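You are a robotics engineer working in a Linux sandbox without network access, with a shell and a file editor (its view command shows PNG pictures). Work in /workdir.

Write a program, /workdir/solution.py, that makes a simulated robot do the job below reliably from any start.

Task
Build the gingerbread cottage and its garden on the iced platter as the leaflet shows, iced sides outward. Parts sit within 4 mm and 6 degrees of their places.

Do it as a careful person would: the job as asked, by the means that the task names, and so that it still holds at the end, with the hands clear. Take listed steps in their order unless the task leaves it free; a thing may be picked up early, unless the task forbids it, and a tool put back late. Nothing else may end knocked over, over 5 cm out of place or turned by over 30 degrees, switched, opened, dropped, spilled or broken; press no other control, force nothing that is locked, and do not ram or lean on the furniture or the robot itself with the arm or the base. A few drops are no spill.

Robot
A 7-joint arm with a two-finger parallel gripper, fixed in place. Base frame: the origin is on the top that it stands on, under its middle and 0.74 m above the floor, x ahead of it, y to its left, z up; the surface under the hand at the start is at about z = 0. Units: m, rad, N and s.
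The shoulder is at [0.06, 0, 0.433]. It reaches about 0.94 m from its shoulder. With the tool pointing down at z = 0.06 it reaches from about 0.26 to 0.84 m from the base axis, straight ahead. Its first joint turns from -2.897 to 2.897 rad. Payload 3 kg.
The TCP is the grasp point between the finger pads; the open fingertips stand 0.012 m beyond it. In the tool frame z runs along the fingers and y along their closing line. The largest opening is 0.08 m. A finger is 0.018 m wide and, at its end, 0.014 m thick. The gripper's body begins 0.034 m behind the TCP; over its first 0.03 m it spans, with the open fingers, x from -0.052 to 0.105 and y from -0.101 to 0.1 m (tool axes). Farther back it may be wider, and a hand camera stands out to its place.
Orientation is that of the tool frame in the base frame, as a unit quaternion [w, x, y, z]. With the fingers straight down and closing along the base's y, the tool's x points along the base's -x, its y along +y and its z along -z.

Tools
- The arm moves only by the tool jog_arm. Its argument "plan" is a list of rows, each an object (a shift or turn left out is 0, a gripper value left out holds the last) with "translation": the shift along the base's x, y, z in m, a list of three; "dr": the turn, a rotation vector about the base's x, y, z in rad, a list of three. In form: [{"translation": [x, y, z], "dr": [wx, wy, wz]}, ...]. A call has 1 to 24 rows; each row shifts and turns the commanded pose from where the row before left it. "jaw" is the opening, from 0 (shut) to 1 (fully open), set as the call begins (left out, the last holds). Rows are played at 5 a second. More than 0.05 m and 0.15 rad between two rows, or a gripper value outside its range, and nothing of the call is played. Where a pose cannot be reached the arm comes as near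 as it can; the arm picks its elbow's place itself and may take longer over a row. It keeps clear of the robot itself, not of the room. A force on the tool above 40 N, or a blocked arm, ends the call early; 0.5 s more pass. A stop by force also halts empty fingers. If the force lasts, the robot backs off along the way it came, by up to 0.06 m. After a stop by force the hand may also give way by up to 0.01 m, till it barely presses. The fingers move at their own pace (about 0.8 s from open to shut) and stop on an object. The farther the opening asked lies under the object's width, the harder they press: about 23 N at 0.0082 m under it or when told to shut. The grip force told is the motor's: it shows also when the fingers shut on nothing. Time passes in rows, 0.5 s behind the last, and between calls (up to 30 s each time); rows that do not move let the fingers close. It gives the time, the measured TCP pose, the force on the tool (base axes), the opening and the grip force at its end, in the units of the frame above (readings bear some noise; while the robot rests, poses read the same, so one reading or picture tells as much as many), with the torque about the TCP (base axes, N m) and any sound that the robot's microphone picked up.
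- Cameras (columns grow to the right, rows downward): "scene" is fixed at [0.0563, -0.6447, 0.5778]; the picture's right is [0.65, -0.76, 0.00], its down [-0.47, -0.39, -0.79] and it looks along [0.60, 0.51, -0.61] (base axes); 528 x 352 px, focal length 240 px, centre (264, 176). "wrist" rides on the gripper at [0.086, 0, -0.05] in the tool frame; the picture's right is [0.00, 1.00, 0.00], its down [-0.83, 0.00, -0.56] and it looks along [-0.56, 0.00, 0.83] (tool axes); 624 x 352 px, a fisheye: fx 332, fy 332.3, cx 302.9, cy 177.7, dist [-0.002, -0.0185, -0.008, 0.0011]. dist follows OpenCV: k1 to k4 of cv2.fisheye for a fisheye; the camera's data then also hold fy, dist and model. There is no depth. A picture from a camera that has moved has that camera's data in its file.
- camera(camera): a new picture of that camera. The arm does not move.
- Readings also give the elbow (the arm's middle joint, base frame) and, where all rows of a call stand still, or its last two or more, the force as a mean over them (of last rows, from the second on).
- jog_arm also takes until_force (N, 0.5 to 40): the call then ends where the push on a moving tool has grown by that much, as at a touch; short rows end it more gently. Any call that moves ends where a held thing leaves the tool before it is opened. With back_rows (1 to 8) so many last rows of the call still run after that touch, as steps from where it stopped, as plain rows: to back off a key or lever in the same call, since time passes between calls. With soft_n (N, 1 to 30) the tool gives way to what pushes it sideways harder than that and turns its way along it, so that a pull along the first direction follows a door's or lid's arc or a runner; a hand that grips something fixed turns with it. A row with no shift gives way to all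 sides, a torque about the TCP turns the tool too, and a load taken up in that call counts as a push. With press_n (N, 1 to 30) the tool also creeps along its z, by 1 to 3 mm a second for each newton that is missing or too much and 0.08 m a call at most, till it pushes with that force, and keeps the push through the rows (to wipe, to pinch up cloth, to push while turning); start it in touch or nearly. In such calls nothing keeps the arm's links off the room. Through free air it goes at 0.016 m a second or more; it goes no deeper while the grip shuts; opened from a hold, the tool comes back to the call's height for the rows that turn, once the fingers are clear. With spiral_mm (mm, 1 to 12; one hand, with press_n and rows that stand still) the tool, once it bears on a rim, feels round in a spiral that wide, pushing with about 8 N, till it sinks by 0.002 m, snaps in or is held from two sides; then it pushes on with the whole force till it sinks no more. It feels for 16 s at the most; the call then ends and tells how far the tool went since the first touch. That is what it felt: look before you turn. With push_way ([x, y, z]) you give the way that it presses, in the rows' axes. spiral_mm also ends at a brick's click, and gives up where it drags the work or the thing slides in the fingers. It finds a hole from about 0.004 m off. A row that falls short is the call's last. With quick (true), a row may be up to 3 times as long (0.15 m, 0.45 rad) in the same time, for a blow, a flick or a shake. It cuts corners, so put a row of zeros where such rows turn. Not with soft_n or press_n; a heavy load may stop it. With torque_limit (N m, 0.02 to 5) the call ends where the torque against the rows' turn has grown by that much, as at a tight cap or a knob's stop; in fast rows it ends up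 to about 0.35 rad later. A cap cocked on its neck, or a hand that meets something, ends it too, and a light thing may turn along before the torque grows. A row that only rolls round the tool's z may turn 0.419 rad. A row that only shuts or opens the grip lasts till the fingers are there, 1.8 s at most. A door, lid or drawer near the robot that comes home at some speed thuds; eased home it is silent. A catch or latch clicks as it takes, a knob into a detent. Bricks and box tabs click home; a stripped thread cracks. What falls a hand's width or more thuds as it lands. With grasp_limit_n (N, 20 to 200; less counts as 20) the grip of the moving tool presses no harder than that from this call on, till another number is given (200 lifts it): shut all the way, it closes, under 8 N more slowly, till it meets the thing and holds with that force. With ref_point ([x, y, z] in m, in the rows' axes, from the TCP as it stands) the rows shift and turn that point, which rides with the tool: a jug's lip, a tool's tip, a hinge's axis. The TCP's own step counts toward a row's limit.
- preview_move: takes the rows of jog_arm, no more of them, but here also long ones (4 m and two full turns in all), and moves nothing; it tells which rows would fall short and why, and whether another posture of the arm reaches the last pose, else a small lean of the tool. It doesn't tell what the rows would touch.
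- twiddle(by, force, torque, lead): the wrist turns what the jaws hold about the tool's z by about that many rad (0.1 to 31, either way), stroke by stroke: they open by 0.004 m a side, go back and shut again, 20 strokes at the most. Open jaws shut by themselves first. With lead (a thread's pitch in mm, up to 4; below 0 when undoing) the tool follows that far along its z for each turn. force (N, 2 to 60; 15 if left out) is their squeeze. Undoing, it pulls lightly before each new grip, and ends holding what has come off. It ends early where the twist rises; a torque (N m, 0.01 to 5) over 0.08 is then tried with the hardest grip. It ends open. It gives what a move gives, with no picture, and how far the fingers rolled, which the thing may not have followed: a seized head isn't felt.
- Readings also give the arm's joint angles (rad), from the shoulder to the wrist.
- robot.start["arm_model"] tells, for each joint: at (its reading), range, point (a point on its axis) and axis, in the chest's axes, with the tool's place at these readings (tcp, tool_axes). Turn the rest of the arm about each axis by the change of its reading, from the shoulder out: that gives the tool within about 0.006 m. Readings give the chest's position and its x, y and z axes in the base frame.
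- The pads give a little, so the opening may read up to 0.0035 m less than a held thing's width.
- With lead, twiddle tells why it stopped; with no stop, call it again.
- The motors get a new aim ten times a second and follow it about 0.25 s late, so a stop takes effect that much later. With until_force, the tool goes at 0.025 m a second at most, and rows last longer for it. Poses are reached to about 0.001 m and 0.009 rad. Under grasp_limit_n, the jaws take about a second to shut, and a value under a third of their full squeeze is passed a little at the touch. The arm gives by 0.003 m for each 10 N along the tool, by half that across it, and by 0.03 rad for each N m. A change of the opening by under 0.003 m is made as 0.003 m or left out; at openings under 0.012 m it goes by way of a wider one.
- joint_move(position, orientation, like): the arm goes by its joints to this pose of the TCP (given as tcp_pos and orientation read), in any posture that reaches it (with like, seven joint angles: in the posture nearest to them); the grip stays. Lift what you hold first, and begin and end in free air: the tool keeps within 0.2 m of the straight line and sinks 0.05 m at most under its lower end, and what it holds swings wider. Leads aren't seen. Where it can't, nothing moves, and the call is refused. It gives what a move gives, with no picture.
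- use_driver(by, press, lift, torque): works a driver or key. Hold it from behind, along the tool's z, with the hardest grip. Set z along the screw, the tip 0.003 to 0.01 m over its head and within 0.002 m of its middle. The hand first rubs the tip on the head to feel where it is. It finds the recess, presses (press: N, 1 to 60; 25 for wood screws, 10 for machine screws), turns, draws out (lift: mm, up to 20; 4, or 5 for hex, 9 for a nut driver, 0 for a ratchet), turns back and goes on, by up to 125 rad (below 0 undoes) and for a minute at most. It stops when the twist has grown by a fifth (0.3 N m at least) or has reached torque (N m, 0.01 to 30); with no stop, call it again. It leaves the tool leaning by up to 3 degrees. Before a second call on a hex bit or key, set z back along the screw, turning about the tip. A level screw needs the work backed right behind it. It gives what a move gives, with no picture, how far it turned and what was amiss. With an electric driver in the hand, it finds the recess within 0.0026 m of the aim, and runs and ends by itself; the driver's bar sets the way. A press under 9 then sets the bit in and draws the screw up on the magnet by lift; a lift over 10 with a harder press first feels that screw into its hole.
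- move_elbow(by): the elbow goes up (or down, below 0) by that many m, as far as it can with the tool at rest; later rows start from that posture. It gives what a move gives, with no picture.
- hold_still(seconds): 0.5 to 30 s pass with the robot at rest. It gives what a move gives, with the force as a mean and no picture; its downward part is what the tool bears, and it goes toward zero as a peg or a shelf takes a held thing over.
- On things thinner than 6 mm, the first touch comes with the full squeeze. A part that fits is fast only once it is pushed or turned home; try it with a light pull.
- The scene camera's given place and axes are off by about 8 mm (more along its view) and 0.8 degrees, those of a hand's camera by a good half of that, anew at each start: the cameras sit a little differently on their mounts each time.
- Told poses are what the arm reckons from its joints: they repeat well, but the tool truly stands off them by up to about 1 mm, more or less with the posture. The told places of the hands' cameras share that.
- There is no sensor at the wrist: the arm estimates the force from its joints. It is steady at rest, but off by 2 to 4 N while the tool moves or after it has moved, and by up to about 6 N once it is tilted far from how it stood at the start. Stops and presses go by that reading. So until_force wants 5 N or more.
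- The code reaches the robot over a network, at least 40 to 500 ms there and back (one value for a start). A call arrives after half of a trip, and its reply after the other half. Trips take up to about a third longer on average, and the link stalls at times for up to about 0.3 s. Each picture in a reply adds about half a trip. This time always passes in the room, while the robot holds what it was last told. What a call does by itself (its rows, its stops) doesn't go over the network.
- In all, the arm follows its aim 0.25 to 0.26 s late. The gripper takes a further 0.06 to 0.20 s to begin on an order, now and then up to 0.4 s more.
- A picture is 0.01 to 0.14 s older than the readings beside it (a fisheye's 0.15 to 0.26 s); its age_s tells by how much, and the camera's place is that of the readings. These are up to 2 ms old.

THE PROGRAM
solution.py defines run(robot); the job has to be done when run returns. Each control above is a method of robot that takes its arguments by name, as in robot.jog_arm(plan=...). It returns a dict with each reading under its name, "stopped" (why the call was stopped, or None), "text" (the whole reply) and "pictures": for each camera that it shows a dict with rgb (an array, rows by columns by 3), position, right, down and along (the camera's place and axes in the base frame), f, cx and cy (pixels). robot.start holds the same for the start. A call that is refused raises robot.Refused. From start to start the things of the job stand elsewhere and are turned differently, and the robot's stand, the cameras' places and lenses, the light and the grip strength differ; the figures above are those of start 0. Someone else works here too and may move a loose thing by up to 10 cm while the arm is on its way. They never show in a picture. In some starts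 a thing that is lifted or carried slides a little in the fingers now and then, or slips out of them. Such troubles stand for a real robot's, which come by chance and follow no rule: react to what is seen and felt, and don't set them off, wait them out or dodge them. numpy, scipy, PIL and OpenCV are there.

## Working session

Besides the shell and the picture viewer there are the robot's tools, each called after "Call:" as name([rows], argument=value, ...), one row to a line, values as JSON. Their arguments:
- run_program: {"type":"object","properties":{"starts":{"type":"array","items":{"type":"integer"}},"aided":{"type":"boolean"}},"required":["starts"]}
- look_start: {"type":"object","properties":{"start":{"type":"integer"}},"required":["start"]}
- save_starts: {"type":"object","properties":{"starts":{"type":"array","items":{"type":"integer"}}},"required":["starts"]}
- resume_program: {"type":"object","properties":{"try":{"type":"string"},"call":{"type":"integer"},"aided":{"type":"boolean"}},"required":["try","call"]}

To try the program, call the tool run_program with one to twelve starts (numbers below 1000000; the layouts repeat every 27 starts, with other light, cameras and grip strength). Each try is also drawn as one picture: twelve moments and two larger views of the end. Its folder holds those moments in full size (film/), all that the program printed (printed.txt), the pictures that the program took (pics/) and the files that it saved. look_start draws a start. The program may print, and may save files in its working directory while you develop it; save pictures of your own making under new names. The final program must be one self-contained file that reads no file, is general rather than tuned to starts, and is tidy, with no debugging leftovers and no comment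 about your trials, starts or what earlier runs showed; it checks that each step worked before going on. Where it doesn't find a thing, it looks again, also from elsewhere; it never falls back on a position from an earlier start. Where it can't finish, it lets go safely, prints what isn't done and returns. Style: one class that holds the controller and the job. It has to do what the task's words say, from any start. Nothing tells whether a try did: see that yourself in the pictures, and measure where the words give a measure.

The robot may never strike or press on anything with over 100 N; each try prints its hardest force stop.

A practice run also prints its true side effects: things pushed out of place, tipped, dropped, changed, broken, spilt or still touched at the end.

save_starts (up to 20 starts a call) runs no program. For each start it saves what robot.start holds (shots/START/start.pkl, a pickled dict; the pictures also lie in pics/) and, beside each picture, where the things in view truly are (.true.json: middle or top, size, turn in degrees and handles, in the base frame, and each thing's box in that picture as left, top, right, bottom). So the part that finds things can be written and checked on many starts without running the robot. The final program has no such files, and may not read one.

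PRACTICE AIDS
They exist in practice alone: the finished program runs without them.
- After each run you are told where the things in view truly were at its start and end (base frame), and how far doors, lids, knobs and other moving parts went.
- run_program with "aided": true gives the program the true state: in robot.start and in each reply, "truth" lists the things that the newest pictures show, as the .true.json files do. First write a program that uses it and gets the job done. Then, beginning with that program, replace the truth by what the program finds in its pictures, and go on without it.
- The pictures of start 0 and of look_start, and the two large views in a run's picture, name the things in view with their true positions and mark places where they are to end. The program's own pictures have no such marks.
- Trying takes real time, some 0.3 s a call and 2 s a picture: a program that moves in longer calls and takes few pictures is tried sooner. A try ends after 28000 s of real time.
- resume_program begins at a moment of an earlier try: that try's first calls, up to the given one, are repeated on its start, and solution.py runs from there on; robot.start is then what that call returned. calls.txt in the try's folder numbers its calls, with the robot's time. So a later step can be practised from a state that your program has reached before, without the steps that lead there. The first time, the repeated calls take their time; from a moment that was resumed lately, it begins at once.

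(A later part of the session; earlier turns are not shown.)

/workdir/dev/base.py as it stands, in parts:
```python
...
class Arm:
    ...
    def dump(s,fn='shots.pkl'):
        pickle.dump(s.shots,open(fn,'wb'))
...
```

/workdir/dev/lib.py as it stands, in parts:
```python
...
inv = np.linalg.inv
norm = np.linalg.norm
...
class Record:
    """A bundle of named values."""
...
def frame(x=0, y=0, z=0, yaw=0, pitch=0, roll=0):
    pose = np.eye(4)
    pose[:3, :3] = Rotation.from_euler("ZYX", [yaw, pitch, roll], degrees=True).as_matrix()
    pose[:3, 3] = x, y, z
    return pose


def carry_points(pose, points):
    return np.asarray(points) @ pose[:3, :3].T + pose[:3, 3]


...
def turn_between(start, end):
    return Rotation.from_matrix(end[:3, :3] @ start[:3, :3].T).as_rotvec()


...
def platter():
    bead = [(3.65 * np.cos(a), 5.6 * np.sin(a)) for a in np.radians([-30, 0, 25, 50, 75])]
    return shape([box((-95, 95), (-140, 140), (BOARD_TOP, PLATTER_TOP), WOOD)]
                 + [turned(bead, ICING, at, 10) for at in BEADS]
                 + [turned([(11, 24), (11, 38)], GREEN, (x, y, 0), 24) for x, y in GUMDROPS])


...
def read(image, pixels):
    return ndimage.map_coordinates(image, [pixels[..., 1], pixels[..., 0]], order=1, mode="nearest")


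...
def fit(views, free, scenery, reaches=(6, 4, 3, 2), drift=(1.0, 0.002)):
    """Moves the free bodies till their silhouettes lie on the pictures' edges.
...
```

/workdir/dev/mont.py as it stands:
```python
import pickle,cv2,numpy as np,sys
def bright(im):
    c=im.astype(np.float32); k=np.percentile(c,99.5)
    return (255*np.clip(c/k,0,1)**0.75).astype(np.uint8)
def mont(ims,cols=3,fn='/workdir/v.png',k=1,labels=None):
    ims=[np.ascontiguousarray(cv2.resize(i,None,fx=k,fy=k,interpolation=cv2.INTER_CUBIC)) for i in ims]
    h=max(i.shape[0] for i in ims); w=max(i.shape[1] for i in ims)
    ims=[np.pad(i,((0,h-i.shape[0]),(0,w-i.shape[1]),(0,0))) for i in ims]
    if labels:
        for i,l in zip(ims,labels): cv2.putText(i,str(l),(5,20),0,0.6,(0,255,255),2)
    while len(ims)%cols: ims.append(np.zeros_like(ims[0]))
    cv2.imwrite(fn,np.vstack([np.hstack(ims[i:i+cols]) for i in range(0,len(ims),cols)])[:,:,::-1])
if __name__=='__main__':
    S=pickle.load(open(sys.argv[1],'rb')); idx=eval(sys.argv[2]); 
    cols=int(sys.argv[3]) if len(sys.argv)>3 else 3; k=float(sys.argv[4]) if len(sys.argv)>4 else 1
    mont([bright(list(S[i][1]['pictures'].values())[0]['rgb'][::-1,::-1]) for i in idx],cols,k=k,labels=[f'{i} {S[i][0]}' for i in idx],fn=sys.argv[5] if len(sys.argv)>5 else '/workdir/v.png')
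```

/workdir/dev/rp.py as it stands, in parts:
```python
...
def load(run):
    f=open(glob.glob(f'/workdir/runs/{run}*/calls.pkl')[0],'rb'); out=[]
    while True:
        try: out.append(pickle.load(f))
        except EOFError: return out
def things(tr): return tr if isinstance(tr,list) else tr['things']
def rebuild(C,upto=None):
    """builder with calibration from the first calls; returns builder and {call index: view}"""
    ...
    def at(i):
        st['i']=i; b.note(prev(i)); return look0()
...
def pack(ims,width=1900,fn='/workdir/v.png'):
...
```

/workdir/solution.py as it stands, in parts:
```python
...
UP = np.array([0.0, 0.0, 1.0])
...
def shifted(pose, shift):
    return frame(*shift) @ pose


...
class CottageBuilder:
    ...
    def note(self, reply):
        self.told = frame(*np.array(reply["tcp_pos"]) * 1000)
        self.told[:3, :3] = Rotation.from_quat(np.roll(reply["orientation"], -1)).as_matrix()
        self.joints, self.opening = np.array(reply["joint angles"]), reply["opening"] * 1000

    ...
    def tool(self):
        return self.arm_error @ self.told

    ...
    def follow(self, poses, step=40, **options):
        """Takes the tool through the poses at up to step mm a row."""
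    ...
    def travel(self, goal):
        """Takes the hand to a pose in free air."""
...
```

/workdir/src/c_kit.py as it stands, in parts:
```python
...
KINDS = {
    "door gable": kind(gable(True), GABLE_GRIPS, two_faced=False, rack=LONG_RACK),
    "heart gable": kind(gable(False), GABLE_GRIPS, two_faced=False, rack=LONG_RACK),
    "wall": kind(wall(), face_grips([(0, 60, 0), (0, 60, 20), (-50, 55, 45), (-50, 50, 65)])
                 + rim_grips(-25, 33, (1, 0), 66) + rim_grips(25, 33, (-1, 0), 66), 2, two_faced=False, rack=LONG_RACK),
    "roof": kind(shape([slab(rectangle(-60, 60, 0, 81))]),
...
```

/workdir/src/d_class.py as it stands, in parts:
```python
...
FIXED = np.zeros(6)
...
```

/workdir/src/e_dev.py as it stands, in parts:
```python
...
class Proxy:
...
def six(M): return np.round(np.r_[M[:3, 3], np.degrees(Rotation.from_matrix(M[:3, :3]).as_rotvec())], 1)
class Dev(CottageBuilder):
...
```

```bash
cd /workdir/dev; cat >> rp.py <<'E'
def tool_of(r):
    M=frame(*np.array(r['tcp_pos'])*1000); M[:3,:3]=Rotation.from_quat(np.roll(r['orientation'],-1)).as_matrix(); return M
def track(C,name,a,b):
    last=None
    for i in range(a,min(b,len(C))):
        n,k,r=C[i]
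        if isinstance(r,str) or 'tcp_pos' not in r: continue
        T=tool_of(r); c=[t for t in things(r['truth']) if name in t['name']]
        if not c: continue
        t=min(c,key=lambda t:norm(np.array(t['centre'])*1000-T[:3,3])); p=np.array(t['centre'])*1000
        print(i,r['t'],np.round(T[:3,3],1),'op',round(r['opening']*1000,1),'in tool',np.round(carry_points(inv(T),p),1),t['yaw'],t['tilt'],'F',r['wrist_force'],'S' if r['stopped'] else '')
E
cat > t12.py <<'E'
exec(open('rp.py').read())
C=load('013_start9'); print([t for t in things(C[110][2]['truth']) if 'heart' in t['name']]); track(C,'heart',104,122)
C=load('013_start10'); track(C,'heart',100,118)
E
python3 t12.py
```

```text
[{'name': 'gingerbread heart gable', 'centre': [0.385, 0.0, 0.071], 'size': [0.141, 0.008, 0.118], 'yaw': 91.0, 'tilt': 0, 'foot_top_z': [0.012, 0.13]}]
104 173.4 [384.4   1.1 109.2] op 26.5 in tool [-1.3  0.7 38.2] 90.0 0 F [1.3, 1.0, -0.5] 
105 174.4 [384.2   1.1 109.1] op 26.5 in tool [-1.3  0.5 38.1] 90.0 0 F [1.3, 1.5, 0.5] 
106 175.4 [385.3   0.9 109. ] op 26.5 in tool [-0.7 -0.5 38. ] 90.0 0 F [1.1, 0.7, -0.3] 
107 176.4 [385.3   1.5 108.8] op 26.5 in tool [-1.3 -0.1 37.8] 90.0 0 F [1.0, 0.1, -0.4] 
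108 177.4 [385.2   1.4 108.6] op 26.5 in tool [-1.6 -0.2 37.6] 90.0 0 F [0.8, 0.7, -0.9] 
109 178.8 [385.1   1.3 108.8] op 7.6 in tool [-1.5 -0.1 37.8] 91.0 0 F [0.8, 0.7, -0.7] 
111 180.5 [384.9   1.4 127. ] op 7.6 in tool [-1.6  0.1 38. ] 91.0 0 F [1.6, 2.2, -2.7] 
112 186.0 [403.  206.1 142. ] op 7.6 in tool [-1.1  0.5 38. ] -117.0 0 F [0.3, -0.1, -1.5] 
113 187.8 [406.6 241.8 141.8] op 7.6 in tool [-1.3  0.8 37.8] -90.0 0 F [1.5, -1.7, -1.9] 
115 189.0 [407.  241.2 133.5] op 7.6 in tool [-1.1 -0.2 38.5] -90.0 0 F [0.9, -1.1, -2.8] 
116 190.0 [407.2 240.8 134.5] op 7.6 in tool [-1.2  0.1 38.5] -90.0 0 F [0.4, -1.2, -3.0] 
117 191.0 [407.  240.9 133.1] op 7.6 in tool [-1.2  0.2 38.1] -90.0 0 F [-0.2, -0.6, -2.1] 
118 191.9 [406.9 241.  133.1] op 7.6 in tool [-1.1  0.1 38.1] -90.0 0 F [-0.3, -0.6, -2.2] 
119 193.9 [407.2 240.  125.7] op 7.6 in tool [-1.   0.1 37.7] -90.0 1 F [2.2, -0.2, -0.3] S
120 195.1 [407.4 241.5 141.6] op 7.6 in tool [-0.5  0.3 37.6] -90.0 1 F [1.1, 0.5, -2.1] 
100 167.6 [436.3 -49.8 109.2] op 25.8 in tool [-0.3 -1.2 38.2] 90.0 0 F [-1.5, 1.8, -1.0] 
101 168.6 [435.4 -48.8 109.5] op 25.8 in tool [-1.3 -0.3 38.5] 90.0 0 F [-1.2, -0.2, -1.0] 
102 169.5 [436.4 -49.2 109.3] op 25.8 in tool [-0.9 -1.3 38.3] 90.0 0 F [-1.5, -1.1, -0.9] 
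103 170.5 [435.2 -49.8 109.3] op 25.8 in tool [-0.3 -0.1 38.3] 90.0 0 F [-0.3, 1.0, -0.6] 
104 171.4 [435.9 -48.9 109.8] op 25.8 in tool [-1.2 -0.8 38.8] 90.0 0 F [-1.1, 1.4, -0.8] 
105 173.0 [436.1 -48.9 110. ] op 6.7 in tool [-1.2 -0.  39. ] 90.0 0 F [-0.6, 1.2, -0.4] 
107 174.6 [436.4 -49.1 125.8] op 6.7 in tool [-1.  -0.3 38.8] 90.0 0 F [-1.0, 1.5, -3.0] 
108 180.2 [454.4 156.3 142.7] op 6.7 in tool [-1.8  0.3 38.7] -117.0 0 F [-1.3, 1.9, -0.8] 
109 182.0 [457.4 191.3 142.2] op 6.7 in tool [-1.9  0.4 38.2] -90.0 0 F [-0.3, -0.3, -1.1] 
111 183.1 [458.3 191.1 134.9] op 6.7 in tool [-1.7  0.3 38.9] -89.0 0 F [0.1, 1.9, 0.7] 
112 184.1 [458.3 191.1 134.5] op 6.7 in tool [-2.   0.4 38.5] -90.0 0 F [1.0, 2.6, -0.5] 
113 185.0 [458.2 191.1 134.4] op 6.7 in tool [-2.   0.3 38.4] -90.0 0 F [1.1, 2.6, -0.4] 
114 185.9 [458.2 191.2 134.1] op 6.7 in tool [-1.9  0.3 39.1] -90.0 0 F [1.2, 2.7, 0.0] 
115 187.7 [458.3 190.1 128.3] op 6.7 in tool [-2.7  0.3 38.3] -90.0 1 F [-1.7, 1.5, 2.9] S
116 188.8 [456.8 191.2 142.2] op 6.7 in tool [-2.   0.8 38.2] -90.0 1 F [-0.3, 0.8, -2.4] 
```

```bash
cd /workdir/dev; cat > t12.py <<'E'
exec(open('rp.py').read())
for run,W in (('013_start9',frame(470,285)),('013_start10',frame(520,235))):
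  C=load(run); b=rebuild(C); print(run,six(b.mount),six(b.platter.pose))
  for i in b.cams[1:6]+b.cams[16:]:
    v=b.at(i); P=Record(shape=b.platter.shape,pose=W.copy())
    ps=[Record(shape=KINDS[n].shape,pose=W@frame(x,y,12)) for n,x,y in(('roof',80,-285),('roof',160,-285),('wall',0,250),('wall',80,250))]
    fit([v],[(q,FIXED) for q in [P]+ps],[Record(shape=b.furniture[1].shape,pose=W)],(8,6,4,3,2,2),(3,0.006))
    E=v.pose@inv(v.told@b.mount); T=b.told
    print(i,np.round(T[:3,3]),'hd',round(np.degrees(np.arctan2(T[1,0],T[0,0]))),'true-told at tcp',np.round((E@T-T)[:3,3],1),six(E)[3:],'foot',np.round(carry_points(E@T,[0,0,110])-carry_points(T,[0,0,110]),1),P.matched,sum(q.matched for q in ps))
E
python3 t12.py
```

```text
013_start9 [-2.2 -0.8  2.4  0.   0.2  0.3] [469.9 286.2  -0.2   0.   -0.    0.2]
5 [476. 287. 209.] hd -179 true-told at tcp [ 0.1 -1.1 -0.1] [-0.1  0.1 -0.2] foot [-0.2 -1.1 -0. ] 544 461
12 [478. 337. 151.] hd 91 true-told at tcp [ 0.9 -1.5  0.5] [-0.1  0.1 -0.3] foot [ 0.7 -1.6  0.5] 495 10
19 [481. 236. 152.] hd -89 true-told at tcp [ 0.5 -1.1 -0. ] [-0.   0.3 -0.1] foot [ 0.1 -1.2 -0. ] 501 3
23 [472. 287. 161.] hd 0 true-told at tcp [ 1.3 -0.9  0.6] [ 0.   0.3 -0.3] foot [ 0.8 -1.   0.4] 633 62
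27 [548. 289. 155.] hd 1 true-told at tcp [ 0.1 -1.2  0.4] [-0.2  0.1 -0.2] foot [-0.  -1.4  0.5] 635 95
65 [520.   1. 165.] hd 90 true-told at tcp [ 0.5 -1.  -0.5] [-0.   0.2 -0.3] foot [ 0.1 -1.  -0.5] 0 157
67 [411.  -0. 165.] hd 90 true-told at tcp [-1.3  0.   1.5] [-0.1  0.  -0.3] foot [-1.3 -0.2  1.5] 0 128
74 [465.   1. 110.] hd 90 true-told at tcp [-0.3 -1.3  0.8] [ 0.1  0.2 -0.1] foot [-0.7 -1.2  0.8] 0 131
77 [484. 241. 142.] hd 90 true-told at tcp [ 0.4 -1.2 -0.2] [-0.1  0.  -0.2] foot [ 0.3 -1.4 -0.2] 308 21
88 [428. 242. 177.] hd 90 true-told at tcp [ 1.1 -1.3  0.3] [-0.1  0.1 -0.2] foot [ 0.9 -1.4  0.3] 252 87
90 [537. 242. 176.] hd 90 true-told at tcp [ 0.7 -0.9  0.8] [-0.1  0.  -0.2] foot [ 0.7 -1.1  0.8] 289 28
92 [440.   1. 165.] hd 90 true-told at tcp [-1.   0.9  2.2] [-0.1 -0.  -0.4] foot [-1.   0.6  2.2] 0 154
99 [395.  -0. 195.] hd -180 true-told at tcp [ 0.6 -0.9 -0.7] [-0.   0.3 -0.2] foot [ 0.1 -0.9 -0.5] 322 1
110 [385.   1. 109.] hd 91 true-told at tcp [-1.4 -1.   0.3] [-0.   0.  -0.1] foot [-1.4 -1.   0.3] 0 63
114 [407. 242. 142.] hd -90 true-told at tcp [ 0.2 -1.3 -0. ] [-0.   0.1 -0.1] foot [ 0.1 -1.3 -0. ] 195 4
121 [407. 242. 142.] hd -90 true-told at tcp [ 0.3 -1.3 -0.1] [ 0.   0.1 -0.1] foot [ 0.2 -1.3 -0.1] 200 4
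128 [407. 241. 142.] hd -90 true-told at tcp [ 0.2 -1.3  0. ] [ 0.   0.1 -0.1] foot [-0.  -1.3  0. ] 182 3
135 [407. 239. 142.] hd -90 true-told at tcp [ 0.4 -1.3 -0. ] [ 0.   0.  -0.1] foot [ 0.3 -1.3 -0. ] 187 4
013_start10 [ 3.2 -5.2  8.1 -0.1 -0.1 -0. ] [520.8 236.    0.    0.   -0.    0.1]
6 [530. 233. 211.] hd -180 true-told at tcp [-1.1 -1.  -0.3] [ 0.  -0.   0.1] foot [-1.1 -1.1 -0.3] 648 453
13 [535. 283. 152.] hd 90 true-told at tcp [-0.2 -0.7 -0.3] [-0.2  0.1 -0. ] foot [-0.4 -1.  -0.3] 650 14
20 [535. 183. 152.] hd -90 true-told at tcp [-0.5 -1.4  0. ] [0.1 0.1 0.1] foot [-0.8 -1.3  0. ] 576 2
24 [526. 234. 161.] hd 0 true-told at tcp [-0.1 -1.2  0.1] [0.1 0.2 0.1] foot [-0.5 -1.  -0.1] 702 67
28 [604. 234. 155.] hd 0 true-told at tcp [-0.8 -1.   0. ] [-0.1  0.1 -0.5] foot [-1.  -0.9  0.1] 637 73
67 [570. -49. 165.] hd 90 true-told at tcp [-0.1 -1.  -0.7] [0.1 0.2 0. ] foot [-0.5 -0.8 -0.7] 0 149
69 [461. -49. 165.] hd 90 true-told at tcp [-1.2  0.9  1. ] [-0.1  0.1 -0.2] foot [-1.4  0.8  1. ] 0 114
77 [517. -50. 110.] hd 90 true-told at tcp [-0.8 -0.5  0.3] [0.  0.2 0.1] foot [-1.2 -0.4  0.3] 0 124
80 [534. 191. 142.] hd 90 true-told at tcp [-0.3 -0.5  0. ] [-0.2  0.2  0. ] foot [-0.6 -0.9  0. ] 325 25
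89 [588. 190. 178.] hd 90 true-told at tcp [-0.4 -0.5  0.2] [-0.1  0.1  0.1] foot [-0.6 -0.7  0.2] 366 33
91 [478. 191. 179.] hd 90 true-told at tcp [-0.1 -0.6 -0.4] [-0.2  0.1  0. ] foot [-0.3 -0.9 -0.4] 297 82
93 [489. -50. 165.] hd 90 true-told at tcp [-1.2 -0.5  0.7] [-0.   0.1  0.1] foot [-1.4 -0.5  0.7] 0 122
95 [380. -49. 250.] hd 90 true-told at tcp [-2.5  0.8  4.2] [-0.1 -0.1 -0.1] foot [-2.3  0.7  4.2] 0 144
106 [436. -49. 110.] hd 90 true-told at tcp [-1.2  0.1 -0.2] [-0.  0. -0.] foot [-1.3  0.  -0.2] 0 62
110 [457. 191. 142.] hd -90 true-told at tcp [-0.8 -1.2 -0.1] [0.1 0.1 0.2] foot [-0.9 -1.1 -0.1] 204 3
117 [457. 191. 142.] hd -90 true-told at tcp [-0.9 -1.2 -0.2] [0.  0.  0.1] foot [-1.  -1.2 -0.2] 205 3
124 [458. 192. 142.] hd -90 true-told at tcp [-0.7 -1.3 -0. ] [0.1 0.  0.1] foot [-0.8 -1.1 -0. ] 209 4
130 [458. 190. 143.] hd -90 true-told at tcp [-0.7 -1.3  0. ] [0.  0.1 0.2] foot [-0.7 -1.2  0. ] 228 2
```

```bash
cd /workdir/dev; cat > t12.py <<'E'
exec(open('rp.py').read())
ims=[]
for run,idx in (('013_start9',(74,77,110,114)),('013_start10',(77,80,106,110))):
  C=load(run)
  for i in idx:
    im=cv2.resize(bright(C[i][2]['pictures']['wrist']['rgb'])[::-1,::-1][0:352,270:380],None,fx=2.1,fy=2.1*1.5,interpolation=cv2.INTER_CUBIC)
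    im[::50,::4]=(0,255,255); ims.append(im)
pack(ims)
E
python3 t12.py
```

```text
(no output)
```

View /workdir/v.png

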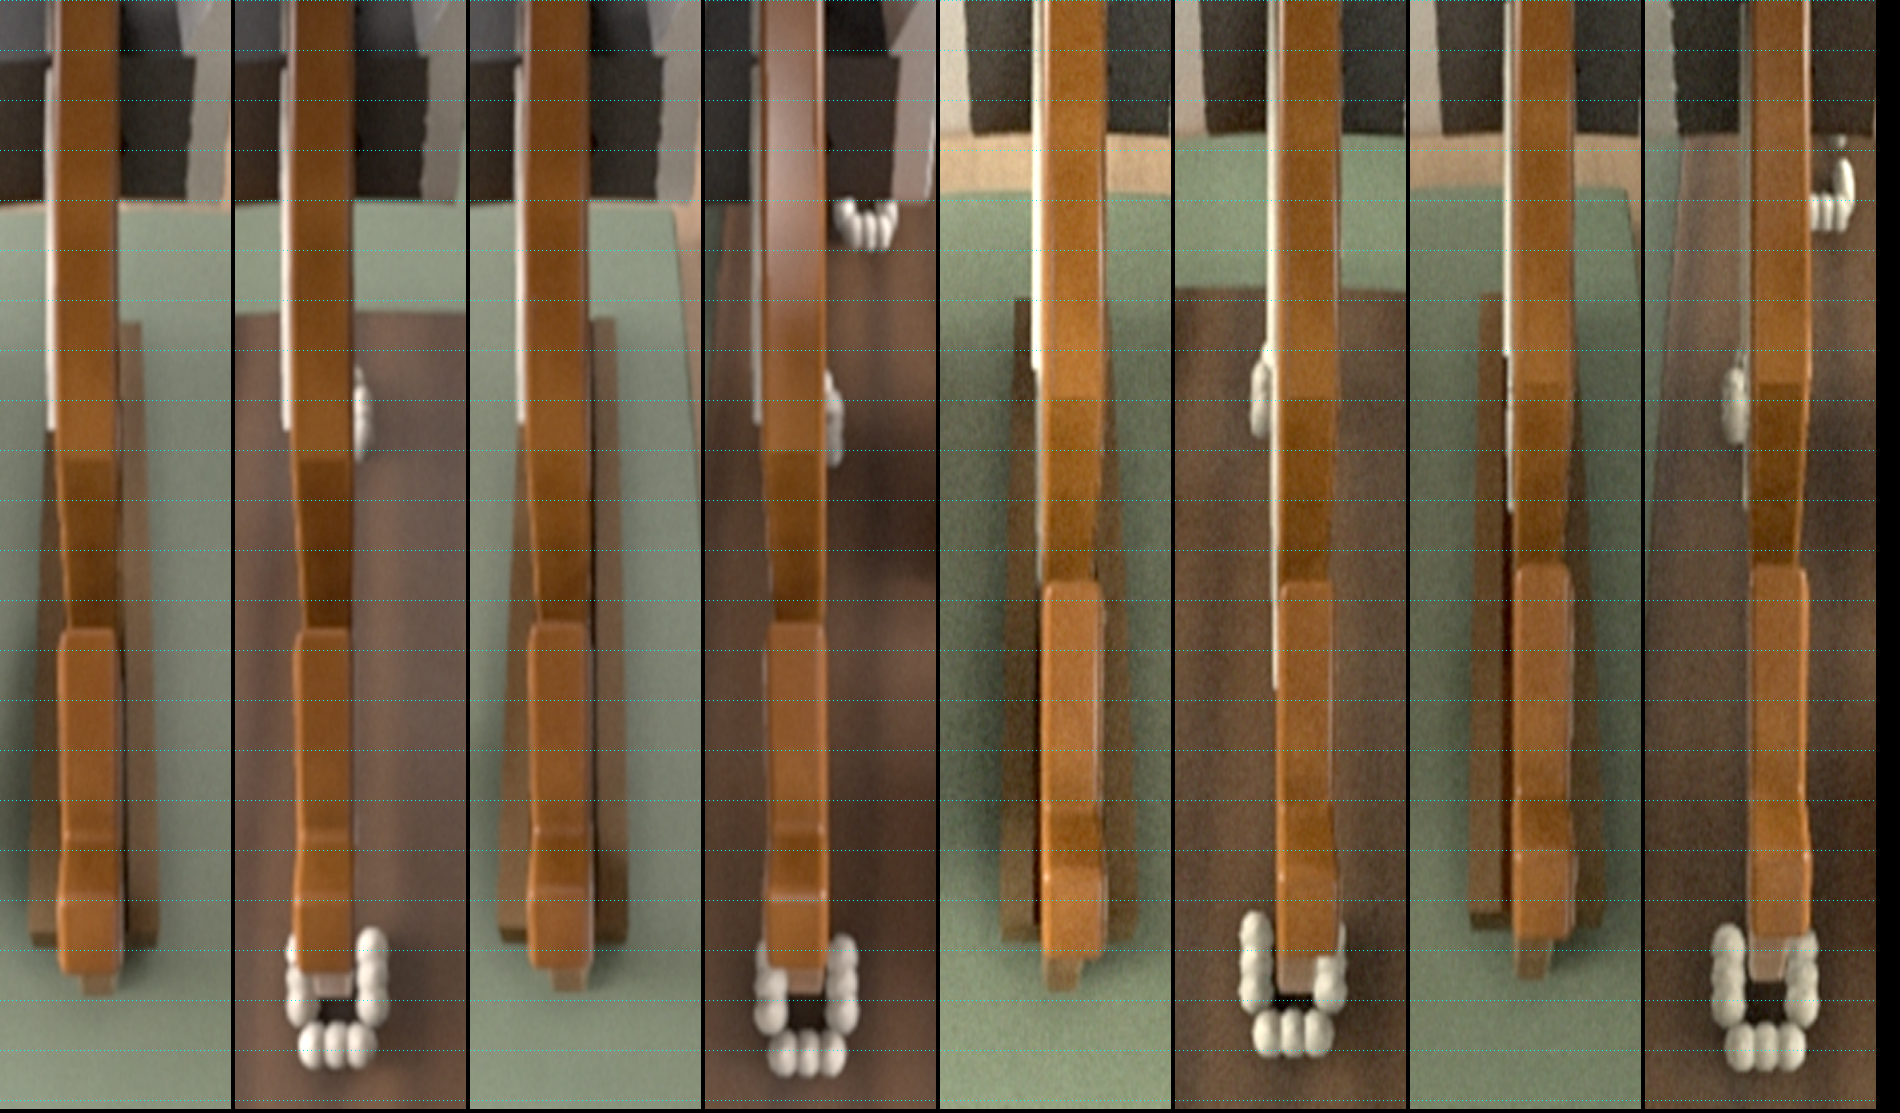

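```bash
cd /workdir/dev; cat >> rp.py <<'E'
LAYS={0:(520,235,0),1:(420,335,0),2:(520,185,0),4:(498.5,-95.5,-45),9:(470,285,0),22:(470,235,0)}
for a,bs in{0:(10,14,17,18,24,25),1:(7,),2:(3,8,11,13,15,16,19,20,21,26),4:(5,6,12),22:(23,)}.items():
    for b in bs: LAYS[b]=LAYS[a]
def WOF(run): x,y,a=LAYS[int(run.split('start')[1])%27]; return frame(x,y,0,a)
E
cat > t12.py <<'E'
exec(open('rp.py').read())
for run in ('013_start3','013_start7','013_start8','013_start14','013_start12','013_start9'):
  C=load(run); b=rebuild(C); W=WOF(run); print(run,six(b.mount),six(inv(W)@b.platter.pose)); n=0
  for i in b.cams[16:]:
    v=b.at(i); T=b.told
    if b.opening>10 or norm((inv(W)@T)[:2,3])>150 or T[2,2]>-0.95: continue
    P=Record(shape=b.platter.shape,pose=W.copy())
    fit([v],[(P,FIXED)],[Record(shape=b.furniture[1].shape,pose=W)],(6,4,3,2,2),(3,0.006))
    E=v.pose@inv(v.told@b.mount)
    t=min([t for t in things(C[i][2]['truth']) if any(w in t['name'] for w in('gable','wall'))],key=lambda t:norm(np.array(t['centre'])*1000-T[:3,3])); p=np.array(t['centre'])*1000
    print(' ',i,t['name'][12:],'hd',round(np.degrees(np.arctan2(T[1,0],T[0,0]))),'E',np.round((E@T-T)[:3,3],1),'in told',np.round(carry_points(inv(T),p),1),'in cam-true',np.round(carry_points(inv(E@T),p),1),P.matched); n+=1
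    if n>=4: break
  del C
E
python3 t12.py
```

```text
013_start3 [-5.4 -1.9  3.3 -0.1  0.   0.2] [-0.2 -0.1  0.   0.  -0.   0.1]
  79 door gable hd 90 E [ 0.2  0.4 -0.3] in told [ 1.2  0.2 38.3] in cam-true [ 0.9  0.1 38. ] 404
  107 heart gable hd -90 E [ 0.4 -0.  -0.2] in told [ 0.8  0.3 38. ] in cam-true [ 0.8  0.7 37.8] 247
  141 wall hd 180 E [ 0.3 -0.  -0.4] in told [ 1.   0.5 28.1] in cam-true [ 1.3  0.5 27.7] 312
  176 wall hd 0 E [ 0.7 -0.4  0.6] in told [-0.  -0.  27.9] in cam-true [-0.7 -0.5 28.5] 212
013_start7 [-0.2 -0.9 -8.9 -0.2  0.  -0. ] [ 0.5 -1.5 -0.3 -0.  -0.  -0.2]
  82 door gable hd 90 E [-0.6  1.5  0.2] in told [ 2.4 -0.3 36.7] in cam-true [ 0.9  0.4 36.9] 410
  119 heart gable hd -90 E [-0.7  1.9  0.3] in told [-1.   0.7 37.5] in cam-true [ 1.1 -0.  37.8] 297
  194 wall hd -180 E [0.4 1.  0.5] in told [ 0.4 -0.  26.1] in cam-true [ 0.8 -1.  26.6] 331
  229 wall hd 0 E [0.2 0.5 0.6] in told [ 1.1  0.7 25.6] in cam-true [ 0.9  1.2 26.2] 255
013_start8 [-6.   6.1  3.4 -0.1  0.3  0.3] [ 0.1  0.3 -0.  -0.  -0.  -0.1]
  79 door gable hd 90 E [-1.  -0.3  0.2] in told [-0.  -0.  36.7] in cam-true [ 0.3  0.8 36.9] 385
  86 door gable hd 90 E [-1.2 -0.5  0.3] in told [-0.  -0.4 36.9] in cam-true [ 0.5  0.8 37.2] 392
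  114 heart gable hd -90 E [ 0.  -0.2  0.2] in told [-0.7 -0.5 38.4] in cam-true [-0.9 -0.5 38.6] 260
  151 wall hd 180 E [-0.3 -0.7  0.3] in told [-0.9  0.4 26.3] in cam-true [-1.3  1.  26.6] 286
013_start14 [-1.  -2.1 -5.9 -0.   0.   0.2] [-0.2 -0.6 -0.1  0.  -0.  -0.1]
  79 door gable hd 90 E [0.1 1.1 0.2] in told [ 1.   0.3 39.7] in cam-true [ 0.   0.2 39.9] 444
  109 heart gable hd -90 E [0.3 0.5 0.1] in told [-0.1  0.5 37.7] in cam-true [ 0.4  0.7 37.8] 232
  144 wall hd -180 E [0.1 0.8 0.1] in told [ 1.3  0.3 27.7] in cam-true [ 1.4 -0.5 27.8] 353
  179 wall hd 0 E [0.7 0.9 0.7] in told [ 1.1 -0.5 27.6] in cam-true [ 0.4  0.4 28.3] 237
013_start12 [ 0.3 -0.1  0.5  0.1 -0.3 -0.1] [ 0.1  0.6 -0.2  0.   0.   0.1]
  81 door gable hd 45 E [-0.3 -0.5  0.3] in told [ 0.1  0.9 37.7] in cam-true [ 0.7  0.7 38. ] 401
  118 heart gable hd -135 E [-0.7  0.3  0. ] in told [-1.7  0.6 37.5] in cam-true [-2.  -0.  37.5] 280
  125 heart gable hd -135 E [-0.6  0.3  0.6] in told [-1.7 -0.2 37.9] in cam-true [-2.  -0.8 38.5] 287
  132 heart gable hd -135 E [-0.9  0.1  0.5] in told [-2.1  0.2 37.8] in cam-true [-2.6 -0.4 38.3] 295
013_start9 [-2.2 -0.8  2.4  0.   0.2  0.3] [-0.1  1.2 -0.2  0.  -0.   0.2]
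  77 door gable hd 90 E [ 0.4 -1.2 -0.1] in told [-1.  -0.7 38.2] in cam-true [ 0.3 -1.  38.1] 307
  114 heart gable hd -90 E [ 0.2 -1.3 -0. ] in told [-1.3  0.8 37.8] in cam-true [-2.6  1.  37.8] 195
  121 heart gable hd -90 E [ 0.3 -1.3 -0.1] in told [-0.5  0.3 37.6] in cam-true [-1.8  0.6 37.5] 201
  128 heart gable hd -90 E [ 0.2 -1.3  0. ] in told [-1.1 -0.2 37.8] in cam-true [-2.4 -0.1 37.8] 182
```

```bash
cd /workdir/dev; cat > t12.py <<'E'
exec(open('rp.py').read())
def cmdtrack(C,a,b):
    cmd=None
    for i in range(1,b):
        n,k,r=C[i]
        if n=='camera' or isinstance(r,str): continue
        T=tool_of(r)
        if n=='jog_arm' and cmd is not None:
            d=np.zeros(6)
            for row in k['plan']:
                t=np.array(row.get('translation',[0,0,0]))*1000; w=np.array(row.get('dr',[0,0,0.]),float); d+=np.r_[t,np.degrees(w)]
                cmd[:3,3]+=t; cmd[:3,:3]=cv2.Rodrigues(w)[0]@cmd[:3,:3]
            if i>=a: print(i,len(k['plan']),'d',np.round(d,1),'meas-cmd',np.round(T[:3,3]-cmd[:3,3],1),np.round(np.degrees(turn_between(cmd,T)),2),'S' if r['stopped'] else '')
            if r['stopped']: cmd=T.copy()
        elif n=='joint_move':
            cmd=frame(*np.array(k['position'])*1000); cmd[:3,:3]=Rotation.from_quat(np.roll(k['orientation'],-1)).as_matrix()
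            if i>=a: print(i,'JM',np.round(T[:3,3]-cmd[:3,3],1),np.round(np.degrees(turn_between(cmd,T)),2))
            cmd=T.copy()
C=load('013_start9'); cmdtrack(C,97,121); print(C[119][2]['text'][:900]); C=load('013_start10'); cmdtrack(C,96,116)
E
python3 t12.py
```

```text
97 JM [ 0.3 -0.1 -0.2] [ 0.16  0.16 -0.2 ]
98 2 d [ -1.   -0.2 -35.1  -0.1  -0.2   0.2] meas-cmd [-0.8 -0.1  0.4] [-0.31 -0.09  0.01] 
100 1 d [0. 0. 0. 0. 0. 0.] meas-cmd [-0.9 -0.2  0.4] [-0.31 -0.09  0.01] 
101 2 d [-0.1 -0.  35.4  0.   0.   0. ] meas-cmd [-0.6 -0.3  0.2] [-0.31 -0.09  0.01] 
102 JM [-0.2  0.2 -0.3] [-0.21 -0.05 -0.09]
103 4 d [ -5.1   0.5 -85.7   0.2  -0.1   0.1] meas-cmd [0.5 0.3 0.2] [ 0.18  0.15 -0.04] 
104 9 d [ -0.4  -0.2 -35.2  -0.2  -0.1   0. ] meas-cmd [-0.1  0.2  0.3] [ 0.36  0.29 -0.09] 
105 2 d [ 0.6  0.1 -0.2 -0.2 -0.1  0. ] meas-cmd [-0.8  0.2  0.4] [ 0.55 -0.04 -0.13] 
106 2 d [ 0.8  0.1 -0.1 -0.2  0.3  0. ] meas-cmd [-0.5 -0.1  0.4] [ 0.16 -0.3  -0.18] 
107 2 d [-0.3  0.3  0.   0.4  0.3  0. ] meas-cmd [-0.1  0.3  0.1] [-0.14  0.   -0.22] 
108 2 d [-0.3 -0.3  0.2  0.3 -0.3  0. ] meas-cmd [ 0.1  0.5 -0.3] [0.04 0.15 0.22] 
109 3 d [0. 0. 0. 0. 0. 0.] meas-cmd [ 0.   0.4 -0.1] [0.04 0.15 0.22] 
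111 5 d [-0. -0. 18. -0. -0. -0.] meas-cmd [-0.1  0.5  0.1] [0.04 0.15 0.22] 
112 24 d [ 18.4 204.5  15.3  -0.2  -0.2 153. ] meas-cmd [-0.5  0.7 -0.2] [-0.38 -0.04 -0.25] 
113 6 d [ 3.2 35.6 -0.2 -0.   0.  26.6] meas-cmd [-0.1  0.8 -0.3] [-0.07 -0.35 -0.13] 
115 2 d [ 0.4 -0.7 -8.2  0.   0.3  0.2] meas-cmd [-0.1  0.9 -0.4] [-0.42 -0.    0.05] 
116 2 d [-0.  -0.1  0.1  0.3 -0.4 -0.2] meas-cmd [0.2 0.6 0.5] [-0.28  0.19  0.3 ] 
117 2 d [-0.2  0.3 -0.9 -0.1 -0.2 -0.3] meas-cmd [0.2 0.3 0. ] [-0.31 -0.1   0.07] 
118 2 d [-0.   0.2  0.5  0.   0.3  0.2] meas-cmd [ 0.1  0.2 -0.4] [-0.25 -0.32 -0.16] 
119 7 d [  0.1   0.1 -11.5  -0.1   0.2   0.2] meas-cmd [ 0.4 -0.9  3.7] [-0.11 -0.13  0.09] S
120 3 d [-0.2  1.1 15.9 -0.1 -0.2 -0.3] meas-cmd [0.4 0.4 0. ] [0.14 0.19 0.25] 
t: 193.9
tcp_pos: [0.4072, 0.24, 0.1257]
orientation: [0.001, 0.71, -0.705, -0.001]
wrist_force: [2.2, -0.2, -0.3]
wrist_torque: [-0.19, 0.43, 0.08]
opening: 0.0076
gripper_force: 20.1
joint angles: [-0.229, 0.508, 0.649, 2.527, -0.993, 0.358, -0.255]
elbow: [0.277, 0.001, 0.677]
joints allow a turn about the tool's z of: [3.84, -3.491]
chest position: [-0.0, 0.0, 0.433]
chest axes: [[1.0, 0.0, 0.0], [0.0, 1.0, 0.0], [0.0, 0.0, 1.0]]
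stopped in row 7: the force on the tool changed by as much as was asked; the commanded pose now lies on the row's line, as far along as the tool got
96 1 d [0. 0. 0. 0. 0. 0.] meas-cmd [-1.8 -0.4  0.5] [-0.01 -0.15  0.12] 
97 2 d [ 6.6 -1.  20.1  0.   0.   0. ] meas-cmd [-1.5  0.1  0.6] [-0.01 -0.15  0.12] 
98 JM [ 0.5  0.5 -0. ] [-0.02 -0.16 -0.03]
99 5 d [  -0.4   -0.3 -125.6    0.     0.1    0. ] meas-cmd [-0.8 -0.2 -0.2] [-0.    0.02  0.05] 
100 8 d [  0.7   0.2 -34.8   0.   -0.   -0.1] meas-cmd [-0.3 -0.8 -0.5] [-0.01  0.04  0.1 ] 
101 2 d [-0.5  0.6  0.2  0.  -0.  -0.1] meas-cmd [-0.7 -0.5 -0.4] [-0.01  0.06  0.15] 
102 2 d [ 0.4 -0.4 -0.1  0.  -0.  -0.1] meas-cmd [-0.2 -0.5 -0.6] [-0.02  0.07  0.21] 
103 2 d [-0.6  0.   0.1  0.  -0.  -0.1] meas-cmd [-0.8 -1.2 -0.7] [-0.02  0.09  0.26] 
104 2 d [ 0.6  0.6  0.1  0.  -0.  -0.1] meas-cmd [-0.7 -0.9 -0.4] [-0.03  0.11  0.31] 
105 3 d [0. 0. 0. 0. 0. 0.] meas-cmd [-0.5 -0.9 -0.2] [-0.03  0.11 -0.18] 
107 5 d [-0. -0. 16. -0. -0.  0.] meas-cmd [-0.2 -1.1 -0.4] [-0.03  0.11 -0.18] 
108 24 d [ 18.3 204.3  16.8   0.   -0.1 153.8] meas-cmd [-0.5  0.  -0.2] [-0.1  -0.14 -0.  ] 
109 6 d [ 3.2 35.5 -0.1  0.   0.  26.7] meas-cmd [-0.7 -0.5 -0.7] [-0.31 -0.08 -0.25] 
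111 2 d [ 0.7 -0.3 -7.8  0.3 -0.  -0.1] meas-cmd [-0.5 -0.4 -0.2] [-0.04 -0.13  0.31] 
112 2 d [-0.2 -0.1 -0.5 -0.3  0.  -0.6] meas-cmd [-0.3 -0.2 -0. ] [-0.09 -0.17  0.06] 
113 2 d [-0.2 -0.1 -0.1  0.1  0.   0.2] meas-cmd [-0.2 -0.1  0. ] [-0.15 -0.22 -0.19] 
114 2 d [-0.1 -0.1 -0.   0.1  0.   0.2] meas-cmd [-0.1  0.1 -0.2] [-0.2  -0.27  0.05] 
115 7 d [ -0.1  -0.2 -11.7   0.1   0.   -0.2] meas-cmd [ 0.1 -0.7  5.7] [ 0.15 -0.23  0.45] S
```

```bash
cd /workdir/dev; cat > t12.py <<'E'
exec(open('rp.py').read())
C=load('013_start9'); p=C[114][2]['pictures']['wrist']; print({k:v for k,v in p.items() if k!='rgb'}); print({k:v for k,v in C[114][2].items() if k not in('pictures','truth')})
print({k:v for k,v in C[113][2].items() if k not in('pictures','truth','text')})
E
python3 t12.py; cd ..; cat > src/x1.py <<'E'
def run(robot):
    np.set_printoptions(suppress=True, linewidth=200); P = Proxy(robot); b = Dev(P); out=[]
    b.follow([shifted(b.tool, UP * max(0, 400 - b.tool[2, 3]))], jaw=0.3)
    def J(tag,*rows,**k):
        r=robot.jog_arm(plan=[{'translation':[x/1000 for x in t[:3]],'dr':list(np.radians(t[3:])) if len(t)>3 else [0,0,0]} for t in rows],**k); b.note(r)
        out.append((tag,rows,b.told.copy(),b.joints.copy()))
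    Z=(0,0,0)
    for hd in (90,180):
        b.travel(frame(480,200,200,yaw=hd,roll=180)); J('start',Z)
        for k in range(3): J('zero',Z,Z)
        for k in range(4):
            J('up',(0,0,10),Z); J('down',(0,0,-10),Z)
        for k in range(6): J('down4',(0,0,-4),Z)
        for ax in (0,1):
            for s in (1,-1):
                for k in range(6): J('tiny',tuple(0.25*s*(np.arange(3)==ax)),Z)
        for s in (1,-1):
            for k in range(6): J('tinyrot',(0,0,0,0.1*s,0,0),Z)
        for k in range(3):
            J('up',*[(0,0,2)]*5,Z); J('slowdown',*[(0,0,-1)]*10,Z); J('zero',Z,Z,Z,Z)
    pickle.dump(out,open('out.pkl','wb'))
E
sh src/mk.sh e_dev.py x1.py; cat src/mk.sh; tail -3 solution.py
```

```text
{'position': array([0.41, 0.16, 0.19]), 'right': array([-1.  ,  0.  , -0.01]), 'down': array([-0.  ,  0.83,  0.56]), 'along': array([ 0.01,  0.56, -0.83]), 'f': 332.0, 'cx': 302.9, 'cy': 177.7, 'fy': 332.3, 'dist': array([-0.  , -0.02, -0.01,  0.  ]), 'model': 'fisheye', 'age_s': 0.217}
{'stopped': None, 'text': 'taken', 'taken': ''}
{'stopped': None, 't': 187.8, 'tcp_pos': [0.4066, 0.2418, 0.1418], 'orientation': [0.001, -0.707, 0.708, -0.003], 'wrist_force': [1.5, -1.7, -1.9], 'wrist_torque': [0.02, 0.16, 0.01], 'opening': 0.0076, 'gripper_force': 20.1, 'joint angles': [-0.248, 0.449, 0.691, 2.555, -0.916, 0.363, -0.295], 'elbow': [0.261, 0.0029, 0.69], "joints allow a turn about the tool's z of": [3.84, -3.491], 'chest position': [-0.0, 0.0, 0.433], 'chest axes': [[1.0, 0.0, 0.0], [0.0, 1.0, 0.0], [0.0, 0.0, 1.0]]}
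cd /workdir/src; cat a_head.py b_cam.py c_kit.py c_search.py d_class.py > ../dev/lib.py; cat ../dev/lib.py ${1:-e_dev.py} $2 > ../solution.py; python3 -c "import ast;ast.parse(open('/workdir/solution.py').read())"
        for k in range(3):
            J('up',*[(0,0,2)]*5,Z); J('slowdown',*[(0,0,-1)]*10,Z); J('zero',Z,Z,Z,Z)
    pickle.dump(out,open('out.pkl','wb'))
```

Call:
run_program(starts=[9])

```text
start 9: the program ran to its end; ended at 157 s after 135 calls; force stops 0; side effects: none; picture: runs/014_start9/film.png
truly, at the start (base frame, m): gingerbread door gable middle [0.465, 0.0, 0.071], turned 90.0 degrees; gingerbread heart gable middle [0.385, 0.0, 0.071], turned 90.0 degrees; gingerbread wall middle [0.47, 0.535, 0.045], turned 90.0 degrees; gingerbread wall middle [0.55, 0.535, 0.045], turned 90.0 degrees; gingerbread roof middle [0.55, 0.0, 0.053], turned 90.0 degrees; gingerbread roof middle [0.63, 0.0, 0.053], turned 90.0 degrees; striped candy stick middle [0.635, 0.285, 0.027], turned 179.0 degrees; forked gingerbread tree middle [0.385, 0.495, 0.056], turned 90.0 degrees; arched gingerbread tree middle [0.385, 0.6, 0.056], turned 90.0 degrees; gingerbread fence middle [0.63, 0.495, 0.031], turned 90.0 degrees; gingerbread fence middle [0.63, 0.6, 0.031], turned 90.0 degrees; iced platter middle [0.47, 0.285, 0.025], turned 90.0 degrees; green pastry board middle [0.51, 0.285, 0.014], turned 90.0 degrees
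truly, at the end (base frame, m): gingerbread door gable middle [0.465, 0.0, 0.071], turned 90.0 degrees; gingerbread heart gable middle [0.385, 0.0, 0.071], turned 90.0 degrees; gingerbread wall middle [0.47, 0.535, 0.045], turned 90.0 degrees; gingerbread wall middle [0.55, 0.535, 0.045], turned 90.0 degrees; gingerbread roof middle [0.55, 0.0, 0.053], turned 90.0 degrees; gingerbread roof middle [0.63, 0.0, 0.053], turned 90.0 degrees; striped candy stick middle [0.635, 0.285, 0.027], turned 179.0 degrees; forked gingerbread tree middle [0.385, 0.495, 0.056], turned 90.0 degrees; arched gingerbread tree middle [0.385, 0.6, 0.056], turned 90.0 degrees; gingerbread fence middle [0.63, 0.495, 0.031], turned 90.0 degrees; gingerbread fence middle [0.63, 0.6, 0.031], turned 90.0 degrees; pink flower lollipop middle [0.55, 0.645, 0.046], turned 90.0 degrees; iced platter middle [0.47, 0.285, 0.025], turned 90.0 degrees; green pastry board middle [0.51, 0.285, 0.014], turned 90.0 degrees; gingerbread cottage leaflet middle [0.225, 0.223, 0.133], turned 91.0 degrees
```

```bash
cd /workdir/dev; cat > t12.py <<'E'
exec(open('rp.py').read())
out=pickle.load(open(glob.glob('/workdir/runs/014*/out.pkl')[0],'rb'))
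pt=None
for tag,rows,T,q in out[:66]:
    if tag=='start': cmd=T.copy()
    for t in rows:
        cmd[:3,3]+=t[:3]
        if len(t)>3: cmd[:3,:3]=cv2.Rodrigues(np.radians(t[3:]))[0]@cmd[:3,:3]
    f=lambda a,n:' '.join(f'{x:.{n}f}' for x in a)
    print(tag if tag!=pt else '',f(T[:3,3]-cmd[:3,3],1),'|',f(np.degrees(turn_between(cmd,T)),1),'|',f((q-q0)*1000,0) if pt else ''); pt=tag; q0=q
print(repr(load('013_start9')[114][2]['pictures']['wrist']['right'].tolist()))
E
python3 t12.py
```

```text
start 0.0 0.0 0.0 | 0.0 0.0 0.0 | 
zero 0.0 0.0 0.0 | 0.0 0.0 0.0 | 0 0 0 0 0 0 0
 0.0 0.0 0.0 | 0.0 0.0 0.0 | 0 0 0 0 0 0 0
 0.0 0.0 0.0 | 0.0 0.0 0.0 | 0 0 0 0 0 0 0
up -0.3 0.1 0.1 | -0.0 0.0 0.2 | 38 -23 -47 7 -38 13 24
down -0.3 0.3 -0.6 | 0.0 0.0 0.0 | -42 20 50 -7 35 -16 -22
up -0.2 0.4 -0.1 | -0.0 0.0 0.2 | 39 -21 -47 7 -37 12 24
down 0.0 -0.1 -0.1 | 0.0 0.0 0.0 | -41 17 47 -6 31 -12 -21
up -0.4 -0.1 -0.1 | 0.0 0.0 0.0 | 39 -21 -45 7 -36 12 25
down -0.4 0.0 -0.2 | 0.0 0.0 0.0 | -40 19 47 -7 33 -16 -23
up -0.4 -0.1 -0.5 | -0.1 0.1 -0.0 | 36 -21 -44 7 -35 13 23
down -0.4 -0.1 -0.2 | 0.0 0.0 0.0 | -40 20 47 -5 33 -14 -21
down4 -0.3 -0.1 -0.0 | 0.0 0.0 0.0 | -12 5 16 -3 12 -6 -9
 -0.5 0.1 0.5 | 0.0 0.0 0.0 | -14 7 18 -2 13 -5 -7
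 -0.4 0.3 0.6 | -0.0 0.0 0.2 | -14 9 17 -4 12 -5 -9
 0.1 -0.1 0.1 | -0.1 0.1 -0.0 | -17 10 19 -5 14 -4 -10
 0.3 0.1 0.2 | -0.0 0.0 0.2 | -6 16 9 -5 26 2 -18
 -0.1 0.3 0.3 | 0.0 0.0 0.0 | -10 7 16 -2 12 -5 -7
tiny -0.3 0.3 0.4 | 0.0 0.0 0.0 | 0 0 0 0 0 0 0
 -0.6 0.3 0.3 | 0.0 0.0 0.0 | 0 0 0 0 0 0 0
 -0.0 0.2 0.4 | -0.0 0.0 0.2 | -4 2 0 -3 0 2 -1
 -0.3 0.1 0.4 | 0.0 0.0 0.0 | 0 0 0 0 0 0 0
 -0.5 0.1 0.4 | 0.0 0.0 0.0 | 0 0 0 0 0 0 0
 -0.8 0.1 0.4 | 0.0 0.0 0.0 | 0 0 0 0 0 0 0
 -0.5 0.1 0.4 | 0.0 0.0 0.0 | 0 0 0 0 0 0 0
 -0.3 0.1 0.4 | 0.0 0.0 0.0 | 0 0 0 0 0 0 0
 -0.0 0.1 0.4 | 0.0 0.0 0.0 | 0 0 0 0 0 0 0
 0.2 0.1 0.4 | 0.0 0.0 0.0 | 0 0 0 0 0 0 0
 -0.4 0.4 0.5 | 0.0 0.0 0.0 | 2 -2 0 3 0 -2 1
 -0.2 0.4 0.4 | 0.0 0.0 0.0 | 0 0 0 0 0 0 0
 -0.2 0.1 0.5 | 0.0 0.0 0.0 | 0 0 0 0 0 0 0
 -0.2 -0.1 0.5 | 0.0 0.0 0.0 | 0 0 0 0 0 0 0
 -0.2 -0.4 0.5 | 0.0 0.0 0.0 | 0 0 0 0 0 0 0
 -0.1 0.2 0.2 | -0.0 0.0 0.2 | 0 2 0 -3 0 0 2
 -0.1 -0.1 0.2 | 0.0 0.0 0.0 | 0 0 0 0 0 0 0
 -0.1 -0.3 0.2 | 0.0 0.0 0.0 | 0 0 0 0 0 0 0
 -0.1 -0.1 0.2 | 0.0 0.0 0.0 | 0 0 0 0 0 0 0
 -0.1 0.2 0.2 | 0.0 0.0 0.0 | 0 0 0 0 0 0 0
 -0.1 0.4 0.2 | 0.0 0.0 0.0 | 0 0 0 0 0 0 0
 -0.3 -0.2 0.2 | 0.0 0.0 0.0 | 0 -2 0 3 0 -2 -2
 -0.3 0.0 0.2 | 0.0 0.0 0.0 | 0 0 0 0 0 2 0
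 -0.2 0.3 0.2 | 0.0 0.0 0.0 | 0 0 0 0 0 0 0
tinyrot -0.3 0.3 0.2 | -0.1 0.0 -0.0 | 0 0 0 0 0 0 0
 -0.3 0.3 0.2 | -0.2 0.0 0.0 | 0 0 0 0 0 0 0
 -0.3 0.2 0.2 | 0.2 -0.2 0.0 | -5 -5 5 2 11 -7 -10
 -0.3 0.2 0.1 | -0.1 -0.2 0.0 | 0 0 0 0 0 0 0
 -0.3 0.2 0.2 | -0.2 -0.2 0.0 | 0 0 0 0 0 0 0
 -0.3 0.2 0.2 | -0.3 -0.2 -0.0 | 0 0 0 0 0 0 0
 -0.3 0.2 0.2 | -0.2 -0.2 0.0 | 0 0 0 0 0 0 0
 -0.3 0.2 0.2 | -0.1 -0.2 0.0 | 0 0 0 0 0 0 0
 -0.3 0.2 0.2 | 0.0 -0.2 0.0 | 0 0 0 0 0 0 0
 -0.3 0.2 0.2 | 0.1 -0.2 0.0 | 0 0 0 0 0 0 0
 -0.3 0.2 0.1 | 0.4 -0.2 0.0 | 0 0 0 0 0 0 0
 -0.3 0.2 0.1 | 0.0 -0.0 0.0 | 5 5 -5 -2 -11 5 10
up 0.2 0.2 0.0 | 0.0 -0.0 0.0 | 30 -21 -39 7 -35 12 23
slowdown -0.5 0.2 0.2 | 0.0 -0.0 0.0 | -32 17 40 -7 32 -14 -21
zero -0.5 0.1 0.2 | 0.0 -0.0 0.0 | 0 0 0 0 0 0 0
up -0.5 0.1 0.1 | -0.0 0.0 0.1 | 30 -21 -38 9 -35 11 25
slowdown 0.4 -0.3 0.1 | 0.0 -0.0 0.0 | -37 21 44 -9 33 -12 -25
zero 0.4 -0.3 0.1 | 0.0 -0.0 0.0 | 0 0 0 0 0 0 0
up -0.3 0.4 -0.3 | -0.0 0.0 0.1 | 34 -22 -39 9 -37 10 26
slowdown -0.5 0.5 -0.1 | 0.0 -0.0 0.0 | -34 19 40 -7 34 -14 -22
zero -0.6 0.5 0.0 | 0.0 -0.0 0.0 | 0 0 0 0 0 2 0
start 0.0 0.0 0.0 | 0.0 0.0 0.0 | -1045 -341 931 75 -910 -150 -936
zero 0.0 0.0 0.0 | 0.0 0.0 0.0 | 0 0 0 0 0 0 0
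 0.0 0.0 0.0 | 0.0 0.0 0.0 | 0 0 0 0 0 0 0
[-1.0, 0.0029, -0.0063]
```

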